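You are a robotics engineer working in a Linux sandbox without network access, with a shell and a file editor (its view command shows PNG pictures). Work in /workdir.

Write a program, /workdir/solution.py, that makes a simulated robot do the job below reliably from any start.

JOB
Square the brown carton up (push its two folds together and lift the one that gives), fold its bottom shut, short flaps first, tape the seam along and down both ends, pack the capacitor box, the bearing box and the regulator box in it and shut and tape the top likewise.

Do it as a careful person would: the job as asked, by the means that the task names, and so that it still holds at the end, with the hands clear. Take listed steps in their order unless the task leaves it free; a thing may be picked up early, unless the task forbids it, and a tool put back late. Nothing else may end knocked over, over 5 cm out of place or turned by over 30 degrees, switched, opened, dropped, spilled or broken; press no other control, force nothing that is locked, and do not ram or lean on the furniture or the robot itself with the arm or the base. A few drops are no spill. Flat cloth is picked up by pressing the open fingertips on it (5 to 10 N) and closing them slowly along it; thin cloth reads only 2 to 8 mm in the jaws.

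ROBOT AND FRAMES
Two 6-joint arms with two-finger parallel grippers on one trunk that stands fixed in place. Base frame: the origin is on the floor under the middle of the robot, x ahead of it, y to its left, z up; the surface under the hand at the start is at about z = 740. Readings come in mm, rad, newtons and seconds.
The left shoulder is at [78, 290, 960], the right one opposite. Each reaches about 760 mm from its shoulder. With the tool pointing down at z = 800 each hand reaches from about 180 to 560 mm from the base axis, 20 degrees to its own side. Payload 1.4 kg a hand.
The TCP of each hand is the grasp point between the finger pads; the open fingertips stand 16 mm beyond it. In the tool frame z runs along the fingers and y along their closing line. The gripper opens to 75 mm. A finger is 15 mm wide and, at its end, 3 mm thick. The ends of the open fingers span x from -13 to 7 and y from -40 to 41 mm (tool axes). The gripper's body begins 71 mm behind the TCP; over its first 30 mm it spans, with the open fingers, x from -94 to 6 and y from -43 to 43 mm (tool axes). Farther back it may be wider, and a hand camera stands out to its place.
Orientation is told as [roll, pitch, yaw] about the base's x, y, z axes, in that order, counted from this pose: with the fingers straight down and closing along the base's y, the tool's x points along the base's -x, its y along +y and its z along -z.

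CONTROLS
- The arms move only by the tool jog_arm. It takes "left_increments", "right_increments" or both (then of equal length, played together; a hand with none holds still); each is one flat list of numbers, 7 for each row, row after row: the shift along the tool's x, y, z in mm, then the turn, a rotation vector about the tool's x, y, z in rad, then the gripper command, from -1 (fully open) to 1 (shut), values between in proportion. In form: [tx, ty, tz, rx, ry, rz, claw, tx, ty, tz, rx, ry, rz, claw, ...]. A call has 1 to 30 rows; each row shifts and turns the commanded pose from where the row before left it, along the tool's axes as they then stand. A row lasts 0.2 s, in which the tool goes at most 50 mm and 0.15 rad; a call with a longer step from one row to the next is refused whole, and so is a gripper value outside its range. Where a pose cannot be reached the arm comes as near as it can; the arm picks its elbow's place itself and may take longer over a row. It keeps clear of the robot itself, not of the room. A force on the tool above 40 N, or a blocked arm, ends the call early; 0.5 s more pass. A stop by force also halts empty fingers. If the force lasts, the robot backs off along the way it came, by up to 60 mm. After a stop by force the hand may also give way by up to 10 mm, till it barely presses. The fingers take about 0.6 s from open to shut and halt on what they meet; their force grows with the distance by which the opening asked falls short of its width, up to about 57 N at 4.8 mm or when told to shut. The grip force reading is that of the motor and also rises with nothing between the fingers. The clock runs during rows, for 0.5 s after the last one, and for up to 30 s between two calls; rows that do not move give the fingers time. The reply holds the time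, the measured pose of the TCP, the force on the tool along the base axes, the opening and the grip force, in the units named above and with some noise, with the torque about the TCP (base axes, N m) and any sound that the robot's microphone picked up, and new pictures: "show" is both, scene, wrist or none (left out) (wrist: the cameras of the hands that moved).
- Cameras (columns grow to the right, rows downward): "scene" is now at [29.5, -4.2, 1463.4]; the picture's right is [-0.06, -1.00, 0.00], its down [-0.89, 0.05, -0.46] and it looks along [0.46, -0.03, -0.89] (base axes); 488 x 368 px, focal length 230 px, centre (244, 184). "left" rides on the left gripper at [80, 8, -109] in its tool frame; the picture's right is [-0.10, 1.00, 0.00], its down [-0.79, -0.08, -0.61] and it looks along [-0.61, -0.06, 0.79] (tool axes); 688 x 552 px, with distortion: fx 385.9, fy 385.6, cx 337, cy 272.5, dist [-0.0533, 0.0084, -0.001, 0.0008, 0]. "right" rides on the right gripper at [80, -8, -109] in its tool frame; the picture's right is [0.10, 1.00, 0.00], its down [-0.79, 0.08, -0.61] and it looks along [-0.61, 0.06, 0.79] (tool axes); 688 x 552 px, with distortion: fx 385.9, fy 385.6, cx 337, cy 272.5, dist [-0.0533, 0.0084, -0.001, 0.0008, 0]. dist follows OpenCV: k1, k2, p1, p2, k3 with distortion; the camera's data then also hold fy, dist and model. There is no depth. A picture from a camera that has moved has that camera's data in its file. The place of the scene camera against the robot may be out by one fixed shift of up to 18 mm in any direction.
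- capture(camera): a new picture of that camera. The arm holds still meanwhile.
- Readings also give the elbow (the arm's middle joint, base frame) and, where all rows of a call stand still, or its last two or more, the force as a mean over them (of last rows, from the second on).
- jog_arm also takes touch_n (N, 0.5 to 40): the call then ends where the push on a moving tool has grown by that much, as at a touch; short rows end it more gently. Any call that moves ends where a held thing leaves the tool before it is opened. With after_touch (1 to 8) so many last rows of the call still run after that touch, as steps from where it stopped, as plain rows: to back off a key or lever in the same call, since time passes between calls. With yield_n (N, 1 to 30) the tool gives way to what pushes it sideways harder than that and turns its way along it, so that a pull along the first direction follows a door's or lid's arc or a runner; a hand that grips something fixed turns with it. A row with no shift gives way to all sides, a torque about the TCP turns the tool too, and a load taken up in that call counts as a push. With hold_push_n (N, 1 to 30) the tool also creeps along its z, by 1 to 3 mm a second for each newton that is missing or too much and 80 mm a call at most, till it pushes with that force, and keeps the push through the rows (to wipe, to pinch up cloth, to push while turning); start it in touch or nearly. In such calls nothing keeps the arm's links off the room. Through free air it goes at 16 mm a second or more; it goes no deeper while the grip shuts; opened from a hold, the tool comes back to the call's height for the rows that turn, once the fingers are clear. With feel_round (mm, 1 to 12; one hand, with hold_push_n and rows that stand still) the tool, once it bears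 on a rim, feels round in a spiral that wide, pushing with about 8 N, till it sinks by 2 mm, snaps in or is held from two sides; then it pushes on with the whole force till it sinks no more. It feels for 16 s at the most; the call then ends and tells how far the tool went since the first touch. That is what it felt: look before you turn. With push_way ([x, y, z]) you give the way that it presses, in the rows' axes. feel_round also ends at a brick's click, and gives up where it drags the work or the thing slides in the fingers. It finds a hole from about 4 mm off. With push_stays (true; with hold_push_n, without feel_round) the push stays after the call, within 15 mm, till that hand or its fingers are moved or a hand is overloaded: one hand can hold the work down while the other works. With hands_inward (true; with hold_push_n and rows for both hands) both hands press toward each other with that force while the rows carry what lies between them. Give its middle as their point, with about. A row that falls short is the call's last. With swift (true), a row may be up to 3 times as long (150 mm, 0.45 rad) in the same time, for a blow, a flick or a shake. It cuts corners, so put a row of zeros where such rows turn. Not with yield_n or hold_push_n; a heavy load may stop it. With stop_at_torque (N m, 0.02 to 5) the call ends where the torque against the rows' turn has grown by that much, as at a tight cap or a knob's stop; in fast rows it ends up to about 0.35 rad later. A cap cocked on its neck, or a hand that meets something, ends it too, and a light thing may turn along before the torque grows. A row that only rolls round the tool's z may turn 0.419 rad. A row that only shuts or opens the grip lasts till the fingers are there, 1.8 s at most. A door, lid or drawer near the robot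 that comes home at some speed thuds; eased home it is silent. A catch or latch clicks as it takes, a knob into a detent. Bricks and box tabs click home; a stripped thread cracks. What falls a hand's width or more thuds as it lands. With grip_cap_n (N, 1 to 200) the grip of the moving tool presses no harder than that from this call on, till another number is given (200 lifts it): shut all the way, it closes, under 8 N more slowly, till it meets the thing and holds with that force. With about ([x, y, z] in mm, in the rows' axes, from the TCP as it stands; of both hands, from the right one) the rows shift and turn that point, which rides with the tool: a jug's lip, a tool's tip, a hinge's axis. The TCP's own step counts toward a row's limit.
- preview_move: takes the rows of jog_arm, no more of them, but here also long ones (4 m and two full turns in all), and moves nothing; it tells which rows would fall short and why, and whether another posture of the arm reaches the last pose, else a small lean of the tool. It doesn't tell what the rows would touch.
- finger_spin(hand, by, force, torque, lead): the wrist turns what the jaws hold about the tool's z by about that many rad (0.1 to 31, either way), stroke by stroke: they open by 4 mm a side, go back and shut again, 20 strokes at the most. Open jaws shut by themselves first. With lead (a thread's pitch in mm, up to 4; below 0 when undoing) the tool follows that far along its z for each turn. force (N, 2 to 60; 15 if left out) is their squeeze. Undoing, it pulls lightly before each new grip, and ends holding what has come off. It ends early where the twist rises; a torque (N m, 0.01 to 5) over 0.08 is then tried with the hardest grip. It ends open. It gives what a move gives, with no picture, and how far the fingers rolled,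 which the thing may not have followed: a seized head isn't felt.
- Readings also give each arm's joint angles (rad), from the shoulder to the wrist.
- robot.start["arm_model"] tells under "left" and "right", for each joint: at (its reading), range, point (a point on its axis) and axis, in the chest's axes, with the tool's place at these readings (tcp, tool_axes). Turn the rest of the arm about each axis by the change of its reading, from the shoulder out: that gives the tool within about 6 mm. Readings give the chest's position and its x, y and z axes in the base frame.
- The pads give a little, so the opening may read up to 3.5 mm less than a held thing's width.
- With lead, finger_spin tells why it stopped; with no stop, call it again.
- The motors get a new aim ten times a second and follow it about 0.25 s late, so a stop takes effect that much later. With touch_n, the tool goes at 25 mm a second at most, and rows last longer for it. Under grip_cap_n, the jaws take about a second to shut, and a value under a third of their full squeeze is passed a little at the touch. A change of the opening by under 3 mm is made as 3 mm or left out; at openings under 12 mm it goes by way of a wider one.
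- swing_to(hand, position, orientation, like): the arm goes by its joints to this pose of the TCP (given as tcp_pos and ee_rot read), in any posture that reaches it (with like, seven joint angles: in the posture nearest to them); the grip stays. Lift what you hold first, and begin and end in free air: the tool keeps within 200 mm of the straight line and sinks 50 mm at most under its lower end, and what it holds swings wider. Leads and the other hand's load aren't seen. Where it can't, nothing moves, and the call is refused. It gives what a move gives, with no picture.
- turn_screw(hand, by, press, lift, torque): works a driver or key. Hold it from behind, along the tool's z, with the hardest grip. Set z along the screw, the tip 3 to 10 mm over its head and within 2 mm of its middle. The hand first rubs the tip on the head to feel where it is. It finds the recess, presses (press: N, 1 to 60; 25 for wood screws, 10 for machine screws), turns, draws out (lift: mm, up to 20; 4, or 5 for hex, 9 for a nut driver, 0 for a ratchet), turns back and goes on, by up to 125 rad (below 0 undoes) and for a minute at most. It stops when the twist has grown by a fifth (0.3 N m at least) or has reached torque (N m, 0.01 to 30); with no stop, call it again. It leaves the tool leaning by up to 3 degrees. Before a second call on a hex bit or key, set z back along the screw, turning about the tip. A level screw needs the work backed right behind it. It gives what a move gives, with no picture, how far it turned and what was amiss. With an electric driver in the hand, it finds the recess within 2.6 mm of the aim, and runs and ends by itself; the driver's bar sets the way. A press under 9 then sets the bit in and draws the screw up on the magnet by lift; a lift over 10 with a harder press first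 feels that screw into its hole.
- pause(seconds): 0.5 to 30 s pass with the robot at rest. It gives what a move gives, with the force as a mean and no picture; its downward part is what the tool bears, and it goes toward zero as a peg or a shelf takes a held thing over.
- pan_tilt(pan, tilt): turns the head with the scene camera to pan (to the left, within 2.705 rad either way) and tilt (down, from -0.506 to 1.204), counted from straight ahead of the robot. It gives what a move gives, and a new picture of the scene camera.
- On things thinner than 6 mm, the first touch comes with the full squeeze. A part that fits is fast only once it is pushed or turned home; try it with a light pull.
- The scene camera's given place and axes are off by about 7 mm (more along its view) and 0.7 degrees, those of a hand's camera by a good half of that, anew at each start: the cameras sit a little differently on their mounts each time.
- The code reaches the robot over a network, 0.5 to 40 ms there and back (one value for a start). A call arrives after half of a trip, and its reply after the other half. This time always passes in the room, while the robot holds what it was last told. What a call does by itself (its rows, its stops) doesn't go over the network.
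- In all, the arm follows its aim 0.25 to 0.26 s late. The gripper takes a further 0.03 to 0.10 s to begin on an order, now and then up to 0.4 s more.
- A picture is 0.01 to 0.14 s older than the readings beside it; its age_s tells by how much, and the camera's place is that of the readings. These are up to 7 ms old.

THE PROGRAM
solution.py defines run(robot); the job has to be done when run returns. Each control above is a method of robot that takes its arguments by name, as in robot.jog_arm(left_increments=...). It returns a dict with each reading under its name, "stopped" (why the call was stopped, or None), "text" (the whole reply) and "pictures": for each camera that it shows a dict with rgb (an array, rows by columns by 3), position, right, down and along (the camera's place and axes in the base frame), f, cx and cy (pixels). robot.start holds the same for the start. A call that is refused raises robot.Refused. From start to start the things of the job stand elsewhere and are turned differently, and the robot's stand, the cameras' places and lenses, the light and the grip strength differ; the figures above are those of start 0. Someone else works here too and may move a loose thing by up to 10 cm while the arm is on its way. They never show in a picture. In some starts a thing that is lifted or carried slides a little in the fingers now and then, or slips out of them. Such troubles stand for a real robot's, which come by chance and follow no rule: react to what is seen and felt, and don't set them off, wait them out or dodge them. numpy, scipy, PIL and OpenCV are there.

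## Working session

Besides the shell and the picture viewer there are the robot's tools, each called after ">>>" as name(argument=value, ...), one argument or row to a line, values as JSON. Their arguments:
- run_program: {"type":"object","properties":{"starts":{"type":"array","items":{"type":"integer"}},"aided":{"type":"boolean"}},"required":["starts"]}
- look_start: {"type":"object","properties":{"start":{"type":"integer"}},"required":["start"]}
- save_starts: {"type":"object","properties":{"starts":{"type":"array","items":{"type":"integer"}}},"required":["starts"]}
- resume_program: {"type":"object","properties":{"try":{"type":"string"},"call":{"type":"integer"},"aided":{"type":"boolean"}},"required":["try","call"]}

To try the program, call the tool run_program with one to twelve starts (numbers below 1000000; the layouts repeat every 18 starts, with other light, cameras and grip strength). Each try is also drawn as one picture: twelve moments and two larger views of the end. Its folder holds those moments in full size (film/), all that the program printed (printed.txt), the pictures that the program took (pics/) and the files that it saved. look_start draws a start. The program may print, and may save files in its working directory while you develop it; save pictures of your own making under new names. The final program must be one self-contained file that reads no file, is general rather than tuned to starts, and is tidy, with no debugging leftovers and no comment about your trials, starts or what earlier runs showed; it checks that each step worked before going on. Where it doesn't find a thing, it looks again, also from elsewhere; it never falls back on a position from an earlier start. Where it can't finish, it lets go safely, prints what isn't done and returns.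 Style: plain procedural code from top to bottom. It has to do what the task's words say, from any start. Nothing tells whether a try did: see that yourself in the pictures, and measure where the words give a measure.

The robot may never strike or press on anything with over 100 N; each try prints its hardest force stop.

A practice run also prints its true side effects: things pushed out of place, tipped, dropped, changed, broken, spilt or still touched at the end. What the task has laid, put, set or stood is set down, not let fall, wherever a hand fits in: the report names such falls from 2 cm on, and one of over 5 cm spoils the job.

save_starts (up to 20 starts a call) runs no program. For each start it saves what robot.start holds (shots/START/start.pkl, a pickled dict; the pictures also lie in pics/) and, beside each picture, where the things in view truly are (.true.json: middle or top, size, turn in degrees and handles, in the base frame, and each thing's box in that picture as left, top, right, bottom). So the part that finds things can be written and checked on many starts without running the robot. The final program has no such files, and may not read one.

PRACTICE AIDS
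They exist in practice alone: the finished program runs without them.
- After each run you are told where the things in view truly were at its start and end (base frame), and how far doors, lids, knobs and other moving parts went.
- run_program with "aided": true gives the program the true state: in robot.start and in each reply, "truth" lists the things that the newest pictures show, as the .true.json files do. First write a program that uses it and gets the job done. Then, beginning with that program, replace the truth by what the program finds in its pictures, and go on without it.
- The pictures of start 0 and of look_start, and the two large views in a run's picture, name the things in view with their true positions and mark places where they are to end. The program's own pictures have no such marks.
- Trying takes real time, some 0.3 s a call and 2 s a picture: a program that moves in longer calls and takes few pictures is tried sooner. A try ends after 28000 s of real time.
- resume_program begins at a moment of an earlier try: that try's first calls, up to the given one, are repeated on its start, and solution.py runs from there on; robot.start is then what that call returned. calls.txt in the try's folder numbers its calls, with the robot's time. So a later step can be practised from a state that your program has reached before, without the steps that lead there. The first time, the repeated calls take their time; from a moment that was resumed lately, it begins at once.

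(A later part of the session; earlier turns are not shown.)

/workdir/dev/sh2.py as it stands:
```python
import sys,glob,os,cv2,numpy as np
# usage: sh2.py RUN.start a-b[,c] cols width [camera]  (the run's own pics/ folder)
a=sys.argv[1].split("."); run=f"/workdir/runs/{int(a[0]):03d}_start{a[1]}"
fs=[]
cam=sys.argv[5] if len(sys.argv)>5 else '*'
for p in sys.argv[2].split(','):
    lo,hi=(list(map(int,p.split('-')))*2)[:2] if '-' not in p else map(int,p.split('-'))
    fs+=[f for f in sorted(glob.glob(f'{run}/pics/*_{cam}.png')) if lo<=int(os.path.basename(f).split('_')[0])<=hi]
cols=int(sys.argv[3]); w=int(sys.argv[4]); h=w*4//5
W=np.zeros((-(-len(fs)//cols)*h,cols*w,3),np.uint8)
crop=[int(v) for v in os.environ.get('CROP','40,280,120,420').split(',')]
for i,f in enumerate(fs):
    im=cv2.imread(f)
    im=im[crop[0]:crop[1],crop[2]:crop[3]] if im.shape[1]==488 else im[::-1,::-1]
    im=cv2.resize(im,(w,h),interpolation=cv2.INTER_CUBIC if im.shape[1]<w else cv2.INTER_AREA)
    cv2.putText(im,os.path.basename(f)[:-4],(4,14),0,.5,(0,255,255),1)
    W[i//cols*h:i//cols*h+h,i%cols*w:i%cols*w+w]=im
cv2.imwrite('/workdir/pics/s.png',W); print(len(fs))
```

View /workdir/pics/t.png

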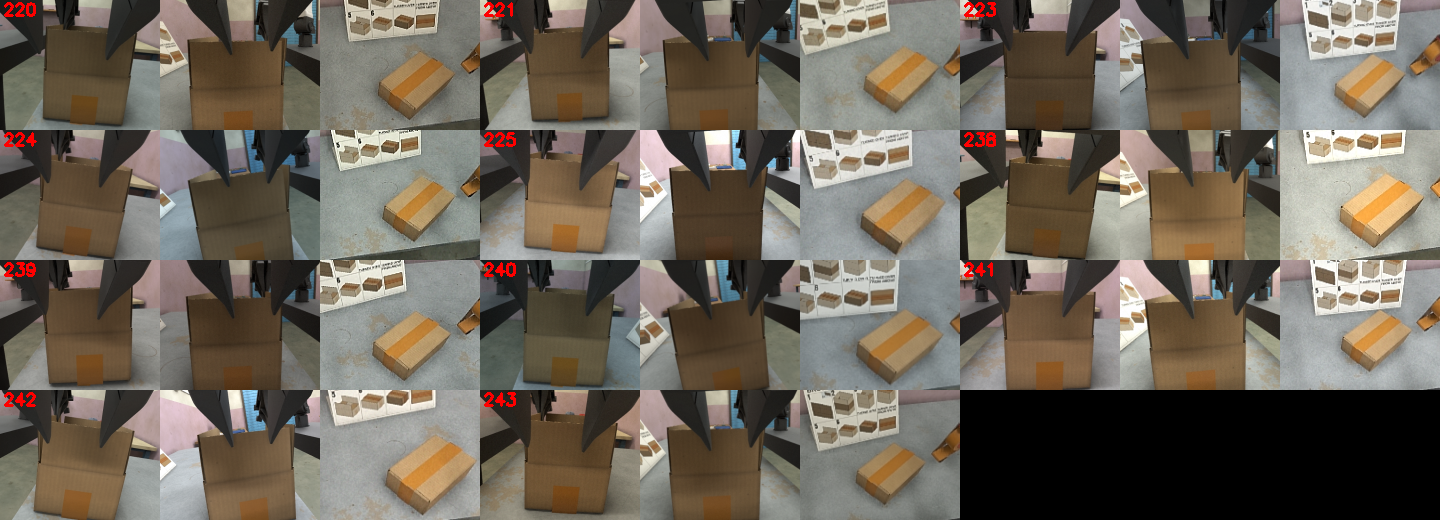

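View /workdir/runs/156_start222/film.png

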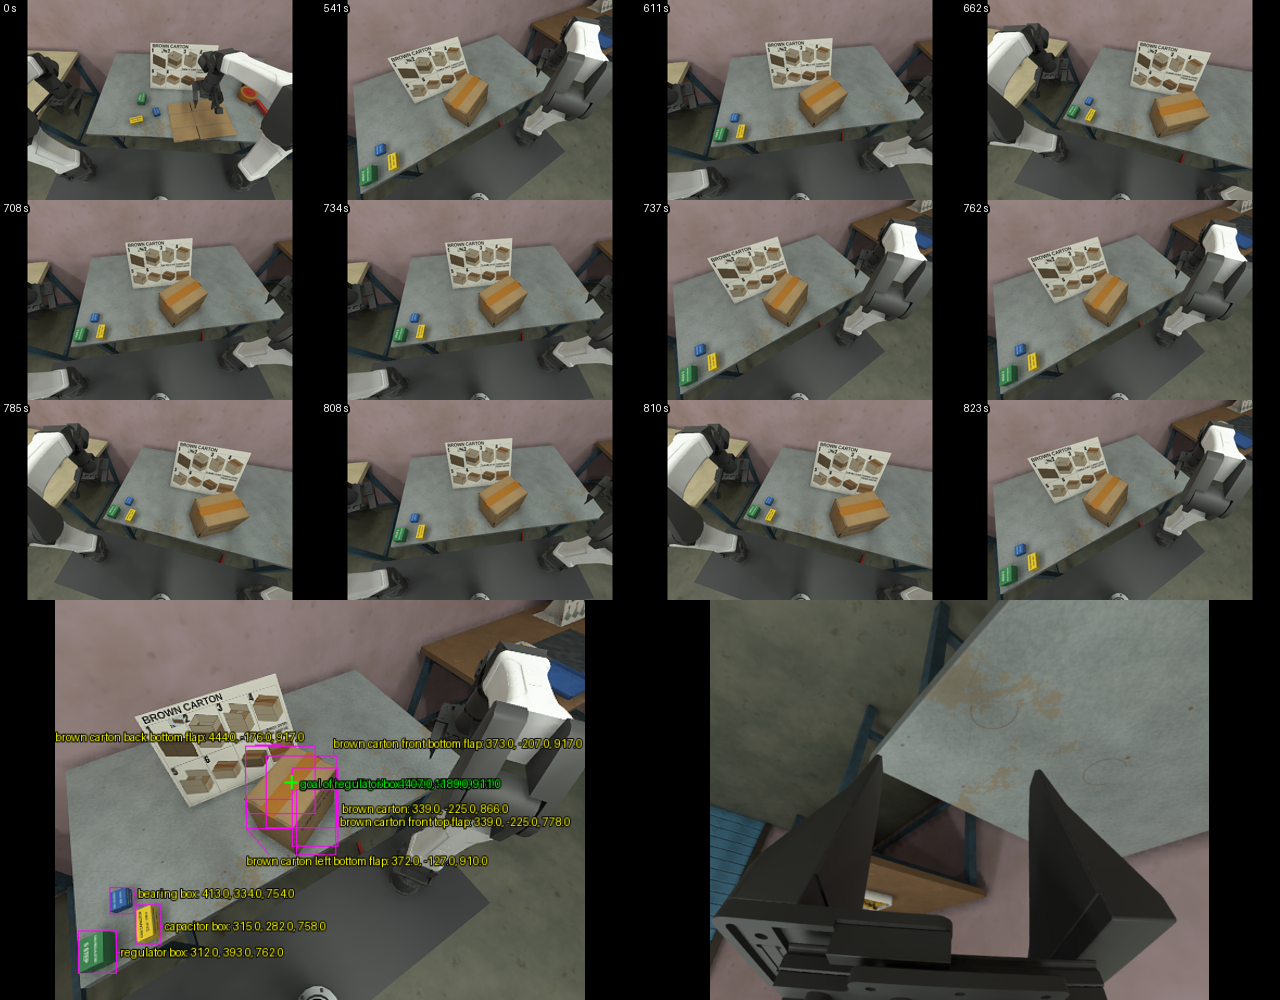

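```bash
cd /workdir && ls runs/156_start222/pics | grep png | head -110 | tr '\n' ' '; grep -n "def \|^[A-Z_]* = " solution.py | wc -l; wc -l solution.py; grep -n "^def " solution.py | tr '\n' ' '
```

```text
000_left.png 000_right.png 000_scene.png 002_scene.png 003_scene.png 005_scene.png 007_scene.png 009_scene.png 010_left.png 011_right.png 012_scene.png 013_scene.png 014_scene.png 015_scene.png 017_left.png 021_left.png 029_left.png 033_left.png 052_scene.png 054_left.png 058_left.png 066_left.png 070_left.png 079_scene.png 080_scene.png 083_scene.png 101_scene.png 102_scene.png 105_scene.png 114_scene.png 115_scene.png 117_scene.png 121_scene.png 123_right.png 125_right.png 143_scene.png 144_scene.png 146_scene.png 150_scene.png 152_right.png 154_right.png 177_scene.png 178_scene.png 180_scene.png 184_scene.png 186_left.png 208_scene.png 209_scene.png 211_scene.png 215_scene.png 217_right.png 239_scene.png 240_scene.png 242_right.png 249_scene.png 251_right.png 257_scene.png 259_scene.png 269_scene.png 271_scene.png 281_scene.png 290_scene.png 291_scene.png 293_scene.png 297_scene.png 298_scene.png 300_right.png 308_scene.png 309_left.png 317_scene.png 318_left.png 320_scene.png 343_scene.png 368_scene.png 369_scene.png 382_scene.png 384_scene.png 385_scene.png 386_scene.png 387_scene.png 388_scene.png 390_right.png 392_right.png 394_right.png 396_right.png 398_right.png 409_scene.png 410_scene.png 412_scene.png 413_scene.png 414_scene.png 415_scene.png 416_scene.png 418_right.png 420_right.png 422_right.png 424_right.png 426_right.png 437_scene.png 438_scene.png 440_scene.png 441_scene.png 442_scene.png 443_scene.png 444_scene.png 446_right.png 448_right.png 450_right.png 452_right.png 454_right.png 198
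1815 solution.py
63:def vec(*values): 67:def unit(v): 71:def turn(rotation_vector): 75:def turn_between(a, b): 79:def blend(a, b, degrees): 84:def axes(z, x): 90:def shifted(pose, shift): 94:def heading(R): 98:def wrapped(angle, period=2 * np.pi): 104:def arm_chain(hand, q): 118:def solve_arm(hand, pose): 138:def outward(hand, place): 143:def reachable(hand, pose, margin=0.08): 147:def leaned_into_reach(hand, pose, force=0 * Z): 157:def within_ranges(hand, pose): 164:def loaded(hand, pose, force, at=None, moment=(0, 0, 0)): 174:def hand_spheres(hand, pose, opening): 188:def arm_spheres(hand, q, opening): 197:def clearance(spheres, place, yaw, size): 205:def ask(control, **arguments): 214:def pose_of(hand): 220:def gap_of(hand): 224:def cut_into_rows(paths, step, spin): 239:def increments(hand, poses): 246:def move(paths, step=45.0, spin=0.145, opening=None, **options): 270:def restore_aim(hand): 279:def route(hand, *goals): 292:def settle(hand, pose, tolerance=2.5): 301:def grip(hand, opening, **options): 306:def take_hold(hand, thing, width, force=200, leeway=8): 311:def raised(hand, azimuth, reach, lean=0.3): 317:def aside(hand): 322:def step_aside(*hands): 328:def require(condition, failure): 335:def table_colour(view, rgb): 345:def view_of(camera, picture): 370:def look(camera, swing=0.0): 378:def project(view, points): 383:def point_at(view, pixel, height): 388:def sample(view, image, points): 394:def likeness(view, colour): 406:def evidence(view, colour): 422:def agreement(view, shape): 440:def fit(view, shape_of, guess, steps, stiffness=0.0): 457:def best_fit(view, kinds, steps, stiffness=0.0): 465:def displacement(view, shape, pivot): 474:def inside_table(place): 479:def patches(view, colour, height, least): 494:def prism(outline, low, high): 498:def disc(x, y, radius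): 502:def box_shape(name, size, numbers): 508:def fingertip_shape(pose, numbers): 514:def carton_shape(carton, numbers): 532:def known_carton(**changes): 547:def gun_shape(view, place, G): 553:def resting_gun(lie, numbers): 559:def resting_gun_shape(view, lie, numbers): 565:def find_table(view): 578:def find_clutter(view): 586:def calibrate_head_camera(before): 616:def more_and_more_views(hand): 628:def search(thing, find, hand="left"): 636:def box_in(view, name): 647:def carton_in(view, **changes): 662:def gun_in(view): 680:def look_at_carton(): 684:def confirm_carton(): 694:def offset_in(view, hand, thing, shape, limit, pivot=0 * Z): 706:def carton_offset(hand, pivot=0 * Z): 717:def edge_offset(view, edge, way): 724:def locate_boxes(): 730:def sight_packed(names): 742:def locate_gun(): 746:def gun_offset(): 751:def survey(): 768:def carton_walls(): 777:def on_end(size): 781:def box_grasp(name, like=None): 800:def above(hand, pose, height): 804:def at_carton(place, distance): 808:def clear_above(hand, pose, height): 813:def draw_nearer(hand, top, way, force): 823:def take_box(name): 859:def release_box(spare): 866:def stock_place(): 875:def stock_box(): 894:def boxes_in_the_way(leeway): 900:def clear_work_place(leeway=0): 911:def carton_axes(): 917:def poker(hand, point, along, lean, force=0 * Z): 923:def at_folds(middle, along, spare, height, force=0.0, press=0.0): 929:def together(*stations): 933:def slide_flat(): 948:def square_up(): 988:def tip_carton(stance, goal, yaw): 1017:def stand_up(stance, goal, yaw): 1030:def lead_carton(path, step, twist=0.0): 1049:def slide_carton(site): 1058:def carton_near(site, limit): 1065:def rim_height(): 1070:def long_hinge(side): 1077:def hold_near_flap(holder): 1096:def spread_far_flap(hand, hinge, R): 1108:def fold_short_flap(holder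, pusher, tilt): 1167:def fold_short_flaps(): 1180:def flap_pinch(side, depth, radius, angle): 1188:def roll_long_flap(side, depth, radius): 1207:def crease_long_flap(name): 1237:def gun_grasp(place, yaw): 1241:def gun_near(place, yaw): 1245:def handle_of(G): 1250:def lead_gun(path): 1264:def clear_of_roll(pose): 1271:def shift_gun(goal, goal_yaw): 1292:def roll_gun_over(): 1304:def bring_gun(site): 1319:def carrying_gun(pose, force=0 * Z): 1327:def gun_aim(roller, along, lean, force=0 * Z): 1335:def gun_waiting(height=45): 1339:def gun_spheres(pose): 1345:def gun_rising(pose): 1362:def take_gun(): 1376:def rest_gun(): 1389:def return_gun(): 1395:def seam_top(): 1399:def roller_at(): 1405:def roll(*stations): 1424:def long_flap_shape(side, angle): 1430:def seam_offset(): 1441:def flap_stands(view, side): 1448:def press_flaps(): 1475:def sight_gun(): 1487:def gun_has_slid(): 1491:def sight_roller(): 1509:def feel_far_wall(): 1516:def start_tape(): 1547:def hold_down(place, offset): 1558:def finish_tape(): 1582:def cut_tape(): 1590:def tape_shown(): 1599:def withdraw_gun(): 1608:def tape_seam(): 1635:def lay_on_side(): 1647:def in_carton(aside, height, lengthwise=4): 1654:def enter_carton(level): 1663:def leave_carton(): 1668:def lower_hand(aside, level, lengthwise): 1677:def push_to_wall(side, beside, lengthwise): 1686:def make_room(width): 1703:def pack_box(name): 1727:def shutting(side): 1749:def let_go(): 1772:def attempt(step, *arguments): 1784:def begin(robot): 1794:def give_up(): 1806:def run(robot): 
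```

```bash
cd /workdir && sed -n 1319,1634p solution.py; CROP=20,368,60,488 python3 dev/sh2.py 156.222 317-384 4 390
```

```text
def carrying_gun(pose, force=0 * Z):
    """The aim that holds the gun at the hand's pose and presses its roller with a force."""
    G = pose[1] @ state["gun in hand"][1].T
    origin = pose[0] - G @ state["gun in hand"][0]
    moment = np.cross(G @ (ROLLER - GUN_BALANCE), force) / 1000
    return loaded("right", pose, GUN_WEIGHT * Z + force, origin + G @ GUN_BALANCE, moment)


def gun_aim(roller, along, lean, force=0 * Z):
    """The aim for the gun upright on its roller, with its handle leaning against the carton's direction."""
    down = blend(-Z, along, lean)
    G = axes(np.cross(down, blend(along, Z, lean)), down)
    tip, R = state["gun in hand"]
    return carrying_gun((roller + G @ (tip - ROLLER), G @ R), force)


def gun_waiting(height=45):
    return gun_aim(vec(450, -485, TABLE + height), turn(rad(-70) * Z) @ X, 0)


def gun_spheres(pose):
    spheres = np.array([(*GUN_HUB + 30 * blend(X, Y, angle), 30) for angle in range(0, 360, 45)]
                       + [(x, y, z, 13) for x, y in ((141, -50), (125, -24)) for z in (-17, 17)])
    return np.c_[pose[0] + (spheres[:, :3] - state["gun in hand"][0]) @ GUN_GRASP[1] @ pose[1].T, spheres[:, 3]]


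def gun_rising(pose):
    """Aims that turn the gun from lying to upright, no higher than it takes to clear table and carton."""
    carton, aims = state["carton"], []
    bulk = LENGTH + 10, WIDTH + 10, rim_height() - TABLE + FLAP * np.cos(rad(min(carton["flaps"].values())))
    start, end = (solve_arm("right", aim)[0] for aim in (carrying_gun(shifted(pose, 50 * Z)), gun_waiting()))
    for q in np.linspace(start, end, 11)[1:-1]:
        aim = arm_chain("right", q)[-1]
        for lift in range(0, 260, 10):
            spheres = gun_spheres(shifted(aim, (lift - 40) * Z))
            lowest = (spheres[:, 2] - spheres[:, 3]).min()
            room = min(lowest - TABLE + 5, clearance(spheres, carton["at"], carton["yaw"], bulk))
            if room > 30 or not reachable("right", shifted(aim, (lift + 10) * Z), -0.1):
                break
        aims.append(shifted(aim, lift * Z))
    return [carrying_gun(shifted(pose, 50 * Z))] + aims + [gun_waiting()]


def take_gun():
    if "right" in state["holding"]:
        return
    bring_gun(GUN_REST)
    pose = gun_grasp(state["gun"][0], heading(state["gun"][1]))
    move({"right": route("right", shifted(pose, 100 * Z)) + [shifted(pose, 70 * Z)]}, opening=60)
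    pose = shifted(pose, gun_offset())
    move({"right": [shifted(pose, 55 * Z), pose]}, step=20)
    settle("right", pose)
    take_hold("right", "tape gun's handle", 23)
    state["gun in hand"] = GUN_GRASP
    move({"right": [carrying_gun(shifted(pose, 10 * Z))] + gun_rising(pose)}, step=30)


def rest_gun():
    if "right" in state["holding"]:
        pose = gun_grasp(*GUN_REST)
        state["gun in hand"] = state["gun in hand"][0], GUN_GRASP[1]
        move({"right": gun_rising(pose)[::-1]}, step=30)
        move({"right": [carrying_gun(shifted(pose, 20 * Z)), pose]}, step=12)
        grip("right", 60)
        del state["gun in hand"]
        move({"right": [shifted(pose, 100 * Z)]})
        step_aside("right")
    bring_gun(GUN_REST)


def return_gun():
    bring_gun(state["gun home"])


# ---------------------------------------------------------------- taping

def seam_top():
    return state["carton"]["at"] + (rim_height() + BOARD / 2 - TABLE) * Z


def roller_at():
    """Where the readings put the roller: along the seam, across it and above it."""
    (tip, R), (grasp, Q) = pose_of("right"), state["gun in hand"]
    return turn(-state["carton"]["yaw"] * Z) @ (tip + R @ Q.T @ (ROLLER - grasp) - seam_top())


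def roll(*stations):
    """Runs the roller through stations: place along the seam, height over it, lean, and the push both ways.

    The roller is steered back onto the last station in those directions in which it does not bear on the carton.
    """
    along, (place, height, _, push, press) = carton_axes()[0], stations[-1]
    goal, free = vec(place, 0, height), vec(0, 0.5, not press) if push or press else np.ones(3)
    frame, heard = turn(state["carton"]["yaw"] * Z), ""
    for way in (stations, stations[-1:], stations[-1:]):
        aims = [gun_aim(seam_top() + frame @ (state["steering"] + (place, 0, height)), along, lean,
                        push * along - press * Z) for place, height, lean, push, press in way]
        heard += move({"right": aims}, step=10)
        error = free * (goal - roller_at())
        state["steering"] = np.clip(state["steering"] + 0.7 * error, -35, 35)
        if abs(error).max() < 5:
            break
    return heard


def long_flap_shape(side, angle):
    along, across = carton_axes()
    board = prism(itertools.product((-LENGTH / 2, LENGTH / 2), (-BOARD / 2, BOARD / 2)), 0, FLAP)
    return "card", long_hinge(side) + board @ vec(along, across, blend(Z, -side * across, angle))


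def seam_offset():
    """Where the left camera sees the seam. Gaping long flaps stand out against the dark gap between the short ones."""
    view = look("left")
    middle = seam_top() + vec(*itertools.product(np.linspace(-60, 60, 15), repeat=2)) @ carton_axes()
    angle = CREASED if np.sum(sample(view, likeness(view, "shade"), middle)) > 0.04 * len(middle) else 90.0
    state["carton"]["flaps"].update(near=angle, far=angle)
    gap = seam_top() + vec(*itertools.product((FLAP - LENGTH / 2, LENGTH / 2 - FLAP), (-70, 70))) @ carton_axes()
    shape = known_carton() + [("shade", gap), long_flap_shape(1, angle), long_flap_shape(-1, angle)]
    return offset_in(view, "left", "carton", shape, 40)


def flap_stands(view, side):
    """A long flap that a finger has missed fills the space above the top beside the left hand."""
    beside = vec(*itertools.product(range(60, 101, 4), range(0, 37, 4))) @ vec(side * carton_axes()[1], Z)
    filled = sample(view, np.maximum(likeness(view, "card"), likeness(view, "shade")), pose_of("left")[0] + beside)
    return np.sum(filled) > 0.6 * len(beside)


def press_flaps():
    """Comes down astride both long flaps with the open left hand and holds them shut."""
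    carton, (along, across) = state["carton"], carton_axes()
    spot = seam_top() - 40 * along
    R = above("left", (spot, axes(along - Z, -along)), 90)[1]
    move({"left": route("left", (spot - 90 * along + 105 * Z, R)) + [(spot - 35 * along + 95 * Z, R)]}, opening=75)
    confirm_carton()
    shift, twist = seam_offset()
    spot += shift - shift @ along * along + (state["seam correction"] - 2) * across
    R = turn(turn_between(np.eye(3), twist) @ along * along) @ R
    move({"left": [(spot + 84 * Z, R)]}, step=20)
    settle("left", (spot + 84 * Z, R))

    # The jaws close as the flaps go down, so that the fingertips need not slide on them.
    for height, force, opening in ((44, 1, 75), (38, 2.5, 62), (30, 4, 52), (18, 7, 45), (0, 18, 42)):
        move({"left": [loaded("left", (spot + height * Z, R), force * (0.1 * along - Z))]}, step=12, opening=opening)
    spot -= carton["at"]
    carton.update(carton_in(look("scene"), flaps=SHUT) or {})

    # After a miss, the next try keeps more to that side.
    view, tip = look("left"), pose_of("left")[0]
    near, far = (int(flap_stands(view, side)) for side in (-1, 1))
    state["seam correction"] = 7 * (far - near)
    off = abs(vec(across, Z) @ (tip - carton["at"] - spot)).max()
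    require(near + far == 0 and off < 15, "the long flaps did not shut")


def sight_gun():
    """Measures how the gun sits in the fingers."""
    view, (tip, R) = look("scene"), pose_of("right")
    G = R @ state["gun in hand"][1].T
    seated, slid = ((grasp, *displacement(view, gun_shape(view, tip - G @ grasp, G), tip))
                    for grasp in (GUN_GRASP[0], GUN_GRASP[0] - 70 * X))
    grasp, shift, twist, share = slid if slid[3] > seated[3] + 0.04 else seated
    G = twist @ G
    state["gun in hand"] = grasp - G.T @ shift, G.T @ R
    require(share > 0.18 and not gun_has_slid(), "the tape gun does not sit in the hand as it was taken")


def gun_has_slid():
    return "gun in hand" in state and (GUN_GRASP[0] - state["gun in hand"][0]) @ X > 40


def sight_roller():
    """Measures where the roller is on the half-taped seam, and moves the carton's place to match."""
    view, carton, (tip, R), (grasp, Q) = look("scene"), state["carton"], pose_of("right"), state["gun in hand"]
    top = seam_top()[2]
    strip = prism(itertools.product((-60, LENGTH / 2 + BOARD), (-24, 24)), top, top)

    def shape(numbers):
        x, y, yaw = numbers[:3]
        G = turn(numbers[5:]) @ R @ Q.T
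        return (carton_shape(carton, (x, y, yaw, carton["skew"])) + [("tape", strip @ turn(yaw * Z).T + (x, y, 0))]
                + gun_shape(view, vec(*numbers[3:5], top + 12) - G @ ROLLER, G))

    guess = vec(*carton["at"][:2], carton["yaw"], *(tip + R @ Q.T @ (ROLLER - grasp))[:2], 0, 0, 0)
    numbers = fit(view, shape, guess, (7, 7, 0.04, 7, 7, 0.06, 0.06, 0.06), 0.0005)[0]
    seen = vec(*numbers[3:5] - numbers[:2], 0) @ turn(numbers[2] * Z)
    carton["at"] = carton["at"] + np.clip(roller_at() - seen, -20, 20)[:2] @ carton_axes()


def feel_far_wall():
    """Corrects the carton's place by the roller that bears on its far end wall."""
    error = roller_at()[0] - 121
    require(abs(error) < 30, "the far end wall was missed")
    state["carton"]["at"] = state["carton"]["at"] + error * carton_axes()[0]


def start_tape():
    """Sticks the tape low on the far end wall and rolls it up and onto the seam."""
    (along, _), top = carton_axes(), seam_top()
    move({"right": [gun_waiting(top[2] - TABLE), gun_aim(top + 160 * along + 5 * Z, along, -8)]})
    sight_gun()
    state["steering"] = np.zeros(3)
    roll((155, -58, -10, 0, 0))
    first = roll((135, -58, -10, 0, 0), (120, -58, -10, -3.5, 0))
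    feel_far_wall()
    first += roll((121, -58, -10, -6, 0), (121, -50, -10, -6, 0), (121, -40, -10, -6, 0))
    feel_far_wall()
    heard = roll((121, -30, -9, -6, 0), (121, -20, -7, -6, 0), (121, -18, -6, -2, 0))

    # The roller climbs in small steps till it slips in over the corner, and then dabs its way over the flaps' ends.
    for height in range(-12, 31, 6):
        heard += roll((117 - height / 3, height, -4, -1.8, 0))
        if roller_at()[0] < 100:
            break
    require(roller_at()[0] < 100, "a long flap stands up")
    require("rip" in first + heard, "the tape did not take")
    level = roller_at()[2]
    for place in (99, 86):
        heard += roll((place, level + 2, -3, 0, 0), (place, level - 3, -3, 0, 6))
    level = roller_at()[2]
    heard += roll((70, level, -1, -1, 7))
    require(roller_at()[0] < 95, "the roller caught on the carton's edge")
    heard += roll((50, level, 0, -1, 8), (35, level, 0, -1, 10))
    state["carton"]["flaps"].update(SHUT)
    return heard


def hold_down(place, offset):
    """Sets the shut left fingers on the carton, at a place along the seam and an offset beyond it."""
    along, across = carton_axes()
    hold = (seam_top() + place * along + offset * across,
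            axes(blend(blend(along, -across, 47), -Z, 25), -Z) @ turn(rad(-70) * Z))
    now = pose_of("left")
    move({"left": [now, shifted(now, 30 * Z - 20 * along)]})
    move({"left": route("left", shifted(hold, 25 * Z))}, opening=0)
    move({"left": [hold, loaded("left", hold, -13 * Z)]}, step=15)


def finish_tape():
    """Rolls on along the seam, leans the blade clear, feels for the near edge and rolls down the wall."""
    level, heard = roller_at()[2] + 3, ""
    for place, lean, pull in ((0, 4, -1), (-30, 9, -1), (-52, 14, -0.5), (-58, 28, 0), (-63, 41, 0), (-68, 54, 0)):
        heard += roll((place, level, lean, pull, 7))
    sight_roller()

    # The gun veers away from the robot at the wall. After a run that left a gap, the allowance for that is varied.
    state["carton"]["at"] = state["carton"]["at"] - (5, 13, -3)[state["faulty runs"] % 3] * carton_axes()[1]
    start, _, level = roller_at()
    for place in np.arange(start - 8, -170, -8):
        heard += roll((place, level, 54, 0, 7))
        if roller_at()[2] < level - 11:
            break
    wall = roller_at()[0] + 3
    require(-175 < wall < -95, "the near end wall was missed")
    heard += roll((wall - 2, level - 16, 57, 0, 0), (wall - 2, level - 29, 60, 0, 0))
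    hold_down(-40, 12)
    for depth, push in ((29, 3), (31, 7), (44, 7)):
        heard += roll((roller_at()[0] + 2, level - depth, 60, push, 0))
    roll((roller_at()[0] + 2, level - 58, 60, 7, 0))
    return heard


def cut_tape():
    """Tips the blade against the wall."""
    wall, _, height = roller_at()
    cut = any("snap" in roll((wall, height - (60 - lean) / 3, lean, 4, 0)) for lean in (44, 36, 28, 20, 12))
    roll((wall - 35, -45, 25, 0, 0), (wall - 35, 50, 25, 0, 0))
    return cut


def tape_shown():
    """The share of the seam and of the near end's upper part on which the head camera sees tape."""
    view, (along, across), top = look("scene"), carton_axes(), seam_top()
    line = vec(*[top + place * along for place in range(-100, 101, 20)],
               *[top - (LENGTH / 2 + BOARD) * along - depth * Z for depth in (15, 30)])
    tape, card = (sample(view, view["hsv"][..., 1], line - offset * across) for offset in (0, 50))
    return np.mean(tape - card > 0.1)


def withdraw_gun():
    (along, _), top = carton_axes(), seam_top()
    if roller_at()[1] > -100:
        over = gun_aim(top + max(roller_at()[0], 0) * along + 60 * Z, along, 10)
        move({"right": [over, gun_waiting(top[2] + 60 - TABLE)]})
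    move({"right": [gun_waiting()]})
    restore_aim("right")


def tape_seam():
    """Holds the long flaps shut and runs the tape up the far end, along the seam and down the near end."""
    look_at_carton()
    if not carton_near(TAPE_SITE, 10):
        step_aside("left")
        rest_gun()
        slide_carton(TAPE_SITE)
    if gun_has_slid():
        rest_gun()
    take_gun()
    press_flaps()
    heard = start_tape()
    hold_down(-65, 55)
    heard += finish_tape()
    cut = cut_tape()
    withdraw_gun()
    now = pose_of("left")
    move({"left": [now, shifted(now, 50 * Z - 30 * carton_axes()[0])]})
    step_aside("left")
    look_at_carton()
    taped = tape_shown() == 1 and cut and "snap" not in heard
    state["faulty runs"] = 0 if taped else state["faulty runs"] + 1
    require(taped, "the tape does not run from end to end")


# ---------------------------------------------------------------- turning over and packing

8
```

View /workdir/pics/s.png

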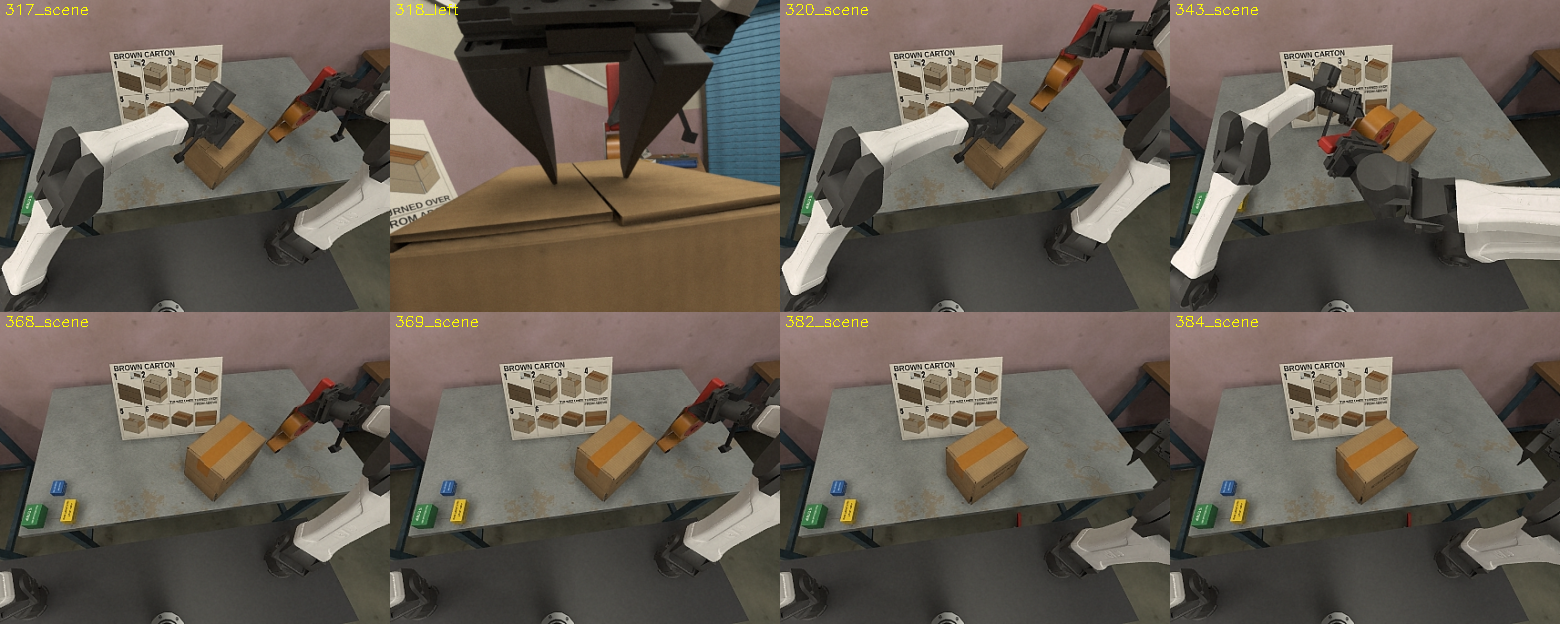

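```bash
cd /workdir && awk 'NR>=330 && NR<=375' runs/156_start222/calls.txt | tr '\n' ';'; cat dev/probe.py; cat runs/156_start222/pics/369_scene.json; cat runs/156_start222/pics/382_scene.json; sed -n 205,310p solution.py; sed -n 1745,1815p solution.py
```

```text
330 484.1 s jog_arm;331 484.9 s jog_arm;332 487.6 s jog_arm;333 489.1 s jog_arm;334 490.7 s jog_arm;335 494.7 s jog_arm;336 494.7 s capture;337 494.9 s capture;338 501.0 s jog_arm;339 501.7 s jog_arm;340 502.6 s jog_arm;341 503.5 s jog_arm;342 505.1 s jog_arm;343 507.6 s jog_arm;344 508.3 s swing_to;345 509.3 s jog_arm;346 510.2 s jog_arm;347 511.3 s jog_arm;348 512.3 s jog_arm;349 513.1 s swing_to;350 513.1 s capture;351 514.0 s jog_arm;352 514.0 s capture;353 515.4 s pan_tilt;354 515.4 s capture;355 517.1 s pan_tilt;356 517.1 s capture;357 519.2 s jog_arm;358 519.2 s capture;359 521.3 s jog_arm;360 521.3 s capture;361 522.9 s jog_arm;362 522.9 s capture;363 524.7 s jog_arm;364 524.7 s capture;365 527.5 s jog_arm;366 527.6 s capture;367 528.8 s jog_arm;368 529.5 s jog_arm;369 530.2 s jog_arm;370 531.1 s jog_arm;371 531.9 s jog_arm;372 532.8 s jog_arm;373 533.5 s jog_arm;374 534.4 s jog_arm;375 535.1 s jog_arm;def run(robot):
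    print(robot.start["text"][:1500])
    for c in ("scene","left","right"):
        robot.capture(camera=c)
{"position": [37.0, -12.5, 1470.8], "right": [-0.1476, -0.989, -0.0001], "down": [-0.8318, 0.1242, -0.541], "along": [0.5351, -0.0798, -0.841], "f": 234.3, "cx": 244.0, "cy": 184.0, "age_s": 0.077}{"position": [37.0, -12.4, 1470.8], "right": [-0.1477, -0.989, 0.0], "down": [-0.8318, 0.1242, -0.5411], "along": [0.5351, -0.0799, -0.841], "f": 234.3, "cx": 244.0, "cy": 184.0, "age_s": 0.083}def ask(control, **arguments):
    try:
        reply = getattr(state["robot"], control)(**arguments)
    except state["robot"].Refused as refusal:
        raise RuntimeError(f"a call was refused ({refusal})") from refusal
    state["reading"].update({name: value for name, value in reply.items() if name != "pictures"})
    return reply


def pose_of(hand):
    reading = state["reading"]
    R = Rotation.from_euler("xyz", reading[hand + "_ee_rot"]).as_matrix() @ DOWN
    return reading[hand + "_tcp_pos"] + R @ TIP, R


def gap_of(hand):
    return state["reading"][hand + "_finger_gap"]


def cut_into_rows(paths, step, spin):
    """For each hand the pose at the end of each row; the hands pass their n-th poses together."""
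    rows = {hand: [state["aim"][hand]] for hand in paths}
    for i in range(max(map(len, paths.values()))):
        legs = {}
        for hand, path in paths.items():
            (p, R), goal = rows[hand][-1], within_ranges(hand, path[min(i, len(path) - 1)])
            legs[hand] = p, R, goal[0] - p, turn_between(R, goal[1])
        count = 1 + int(max(max(np.linalg.norm(way) / step, np.linalg.norm(twist) / spin)
                            for _, _, way, twist in legs.values()))
        for hand, (p, R, way, twist) in legs.items():
            rows[hand] += [(p + way * t, R @ turn(twist * t)) for t in np.arange(1, count + 1) / count]
    return {hand: [within_ranges(hand, pose) for pose in poses[1:]] for hand, poses in rows.items()}


def increments(hand, poses):
    numbers = []
    for (p, R), (to, Q) in zip([state["aim"][hand]] + poses, poses):
        numbers += [*R.T @ (to - Q @ TIP - p + R @ TIP), *turn_between(R, Q), 1 - state["opening"][hand] / 37.5]
    return [float(number) for number in numbers]


def move(paths, step=45.0, spin=0.145, opening=None, **options):
    """Takes each named hand through its list of poses. Returns what was heard on the way."""
    if opening is not None:
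        state["opening"].update(dict.fromkeys(paths, opening))
        state["holding"] -= set(paths)
    rows = cut_into_rows(paths, step, spin)
    heard = ""
    while any(rows.values()):
        reply = ask("jog_arm", **{hand + "_increments": increments(hand, rows[hand][:30]) for hand in rows}, **options)
        heard += " ".join(line for line in reply["text"].split("\n") if "heard" in line)
        stopped, short = reply["stopped"], "out of reach" in reply["text"]
        done = int(re.search(r"row (\d+)", stopped or reply["text"])[1]) if stopped or short else 30
        for hand in rows:
            state["aim"][hand] = pose_of(hand) if stopped else rows[hand][:done][-1]
        state["astray"].update(SIDE if stopped or short else ())
        require(not short or "short by 0.0 mm" in reply["text"], "a move fell short")
        require(not stopped or "left the tool" in stopped, f"a move was stopped ({stopped})")
        lost = {hand for hand in state["holding"] if gap_of(hand) < 1}
        state["holding"] -= lost
        require(lost.isdisjoint(rows), "what was held slipped out of the fingers")
        rows = cut_into_rows({hand: poses[done - bool(stopped):] for hand, poses in rows.items()}, step, spin)
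    return heard


def restore_aim(hand):
    """A move that falls short leaves the robot's commanded pose off the program's aim; this sets it there again."""
    if hand in state["astray"]:
        tip, R = state["aim"][hand]
        ask("swing_to", hand=hand, position=(tip - R @ TIP).tolist(),
            orientation=Rotation.from_matrix(R @ DOWN).as_euler("xyz").tolist())
        state["astray"].remove(hand)


def route(hand, *goals):
    """Poses through free air from the present aim by way of the goals, with all joints turning evenly."""
    path, q = [], solve_arm(hand, state["aim"][hand])[0]
    for goal in goals:
        end = solve_arm(hand, within_ranges(hand, goal))[0]
        probe = [arm_chain(hand, angles)[-1] for angles in np.linspace(q, end, 9)]
        count = 1 + int(8 * max(max(np.linalg.norm(b[0] - a[0]) / 43, np.linalg.norm(turn_between(a[1], b[1])) / 0.139)
                                for a, b in zip(probe, probe[1:])))
        path += [arm_chain(hand, angles)[-1] for angles in np.linspace(q, end, count + 1)[1:]]
        q = end
    return path


def settle(hand, pose, tolerance=2.5):
    """Makes up for the joints' friction until the hand reads the pose, or something is in its way."""
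    limit = 20
    while tolerance < np.linalg.norm(pose[0] - pose_of(hand)[0]) < limit:
        error = pose[0] - pose_of(hand)[0]
        move({hand: [shifted(state["aim"][hand], error)]})
        limit = 0.8 * np.linalg.norm(error)


def grip(hand, opening, **options):
    move({hand: [state["aim"][hand]]}, opening=opening, **options)
    return gap_of(hand)


def take_hold(hand, thing, width, force=200, leeway=8):
    require(abs(grip(hand, 0, grip_cap_n=force) - width) < min(0.75 * width, leeway), f"the {thing} was missed")
    state["holding"].add(hand)


         *shutting("top"),
         ("put the tape gun back", return_gun)]


def let_go():
    """Takes the load off the arms and draws them clear. A box is set down; the tape gun stays in the hand."""
    for hand, thing in (("right", "gun in hand"), ("left", "box in hand")):
        if gap_of(hand) < 1 or thing not in state:
            state.pop(thing, None)
            state["holding"].discard(hand)
    if "right" in state["holding"]:
        move({"right": [carrying_gun(shifted(pose_of("right"), height * Z)) for height in (0, 50)]})
        withdraw_gun()
    free = {hand: pose_of(hand) for hand in ("right", "left") if hand not in state["holding"]}
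    move(together(free))
    for hand, pose in free.items():
        grip(hand, min(75, gap_of(hand) + 12), grip_cap_n=200)
        back = shifted(pose, -30 * pose[1][:, 2])
        move({hand: [clear_above(hand, back if clearance(hand_spheres(hand, back, 75), *TRUNK) > 30 else pose, 50)]})
        grip(hand, 75)
        step_aside(hand)
    if "left" in state["holding"]:
        move({"left": [clear_above("left", pose_of("left"), 50)]})
        stock_box()
        step_aside("left")


def attempt(step, *arguments):
    """Tries a step up to seven times, and lets go before each new try."""
    for left in reversed(range(7)):
        try:
            return step(*arguments)
        except RuntimeError:
            if not left:
                raise
            if step is not let_go:
                attempt(let_go)


def begin(robot):
    state.clear()
    state.update(robot=robot, reading={name: value for name, value in robot.start.items() if name != "pictures"})
    state.update(aim={hand: pose_of(hand) for hand in SIDE}, opening=dict.fromkeys(SIDE, 75.0))
    state.update(holding=set(), astray=set(), head=None, mounts={}, white={}, clutter=False)
    state.update({"packed": [], "maybe fallen": set(), "seam correction": 0, "push correction": 0, "faulty runs": 0})
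    state["bare table"] = vec(*itertools.product(range(280, 570, 10), range(-620, 330, 10), [TABLE]))
    state["carton"] = dict(stance="lying", yaw=-np.pi / 2, skew=rad(2), floor=False, flaps=dict.fromkeys(SHUT, 0.0))


def give_up():
    """Leaves the hands empty and clear, and the tape gun where it was found."""
    try:
        attempt(let_go)
        if "right" in state["holding"]:
            attempt(rest_gun)
        if "gun home" in state:
            attempt(return_gun)
    except RuntimeError as trouble:
        print(f"Not everything could be put away: {trouble}.")


def run(robot):
    begin(robot)
    for done, (_, step, *arguments) in enumerate(STEPS):
        try:
            attempt(step, *arguments)
        except RuntimeError as trouble:
            print(f"Stopped because {trouble}. Not done: {'; '.join(name for name, *_ in STEPS[done:])}.")
            give_up()
            return
    print("The carton is packed, shut and taped.")
```

```bash
cd /workdir && cp dev/probe.py solution.py
```

```text
(no output)
```

>>> resume_program(
  try="156_start222",
  call=338,
)

```text
start 222: the program ran to its end; ended at 501 s after 3 calls; force stops 0; side effects: pk gun on the floor; picture: runs/157_start222/film.png
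truly, at the start (base frame, mm): brown carton middle [375.0, -150.0, 742.0], turned -81.0 degrees; capacitor box middle [348.0, 160.0, 758.0], turned -73.0 degrees; brown carton inside top [331.0, -157.0, 818.0], turned -81.0 degrees; bearing box middle [414.0, 45.0, 754.0], turned 22.0 degrees; regulator box middle [502.0, 148.0, 762.0], turned 177.0 degrees; brown carton left wall middle [369.0, -115.0, 748.0], turned to 2.0 degrees (shut 90.0, open 0.0); brown carton front bottom flap middle [287.0, -164.0, 742.0], turned to 0.0 degrees (shut 90.0, open 0.0); brown carton left bottom flap middle [285.0, -129.0, 748.0], turned to 0.0 degrees (shut 90.0, open 0.0); brown carton back wall middle [399.0, -298.0, 751.0], turned to 178.0 degrees (shut 90.0, open 0.0); brown carton back bottom flap middle [311.0, -312.0, 751.0], turned to 0.0 degrees (shut 90.0, open 0.0); brown carton left top flap middle [453.0, -101.0, 748.0], turned to 0.0 degrees (shut 90.0, open 0.0); brown carton front top flap middle [463.0, -135.0, 742.0], turned to 0.0 degrees (shut 90.0, open 0.0); brown carton back top flap middle [487.0, -283.0, 751.0], turned to 0.0 degrees (shut 90.0, open 0.0); carton leaflet middle [707.0, -111.0, 873.0], turned -91.0 degrees
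truly, at the end (base frame, mm): brown carton middle [339.0, -225.0, 866.0], turned -62.0 degrees; capacitor box middle [315.0, 282.0, 758.0], turned -6.0 degrees; brown carton inside top [407.0, -189.0, 911.0], turned -62.0 degrees; bearing box middle [413.0, 334.0, 754.0], turned -6.0 degrees; regulator box middle [312.0, 393.0, 762.0], turned 175.0 degrees; red tape gun middle [312.0, -539.0, 780.0], turned 2.0 degrees; brown carton front bottom flap middle [373.0, -207.0, 917.0], turned to 90.4 degrees (shut 90.0, open 0.0); brown carton back bottom flap middle [444.0, -176.0, 917.0], turned to 90.5 degrees (shut 90.0, open 0.0); brown carton front top flap middle [339.0, -225.0, 778.0], turned to 0.4 degrees (shut 90.0, open 0.0); brown carton left bottom flap middle [372.0, -127.0, 910.0], turned to 94.9 degrees (shut 90.0, open 0.0)
truly, parts that move: brown carton left wall turns from 90 (shut) to 0 (open) degrees: 2 at the start, 2 to 135 on the way, 87.4 at the end; brown carton front bottom flap turns from 90 (shut) to 0 (open) degrees: 0 at the start, -10.3 to 90.5 on the way, 90.4 at the end; brown carton left bottom flap turns from 90 (shut) to 0 (open) degrees: 0 at the start, 0 to 172 on the way, 94.9 at the end; brown carton back wall turns from 90 (shut) to 0 (open) degrees: 178 at the start, 45 to 178 on the way, 92.6 at the end; brown carton back bottom flap turns from 90 (shut) to 0 (open) degrees: 0 at the start, -5 to 90.5 on the way, 90.5 at the end; brown carton left top flap turns from 90 (shut) to 0 (open) degrees: 0 at the start, 0 to 3.6 on the way, 1 at the end; brown carton front top flap turns from 90 (shut) to 0 (open) degrees: 0 at the start, -3.4 to 9.6 on the way, 0.4 at the end; brown carton back top flap turns from 90 (shut) to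 0 (open) degrees: 0 at the start, -0.9 to 4 on the way, -0.1 at the end
time: 501.0
left_tcp_pos: [319.8, 393.3, 1017.2]
left_ee_rot: [0.0, -0.299, 0.342]
left_ft_force: [1.9, 0.2, 0.9]
left_ft_torque: [-0.02, -0.02, 0.02]
left_finger_gap: 0.0
left_finger_force: 41.8
left_joint angles: [-0.346, -0.084, 0.0, 1.749, 1.18, 1.569, -0.002]
left_elbow: [58.0, 298.9, 1223.0]
right_tcp_pos: [390.4, -559.9, 986.8]
right_ee_rot: [0.447, 0.372, -1.99]
right_ft_force: [1.4, -1.1, 0.7]
right_ft_torque: [0.03, 0.07, 0.04]
right_finger_gap: 0.0
right_finger_force: 40.9
right_joint angles: [-0.953, 0.394, 0.0, 1.503, 1.005, 1.044, 1.187]
right_elbow: [130.0, -398.9, 1203.9]
right joints allow a turn about the tool's z of: [0.873, -3.316]
chest position: [0.1, 0.1, 960.0]
chest axes: [[1.0, 0.0, 0.0], [0.0, 1.0, 0.0], [0.0, 0.0, 1.0]]
head pan, tilt: [-0.148, 0.998]
stopped in row 28 (right hand): the held thing left the tool; the commanded pose is now the measured one
```

```bash
cd /workdir && cp dev/final_153.py solution.py; ls -d runs/* | tail -2
```

```text
runs/156_start243
runs/157_start222
```

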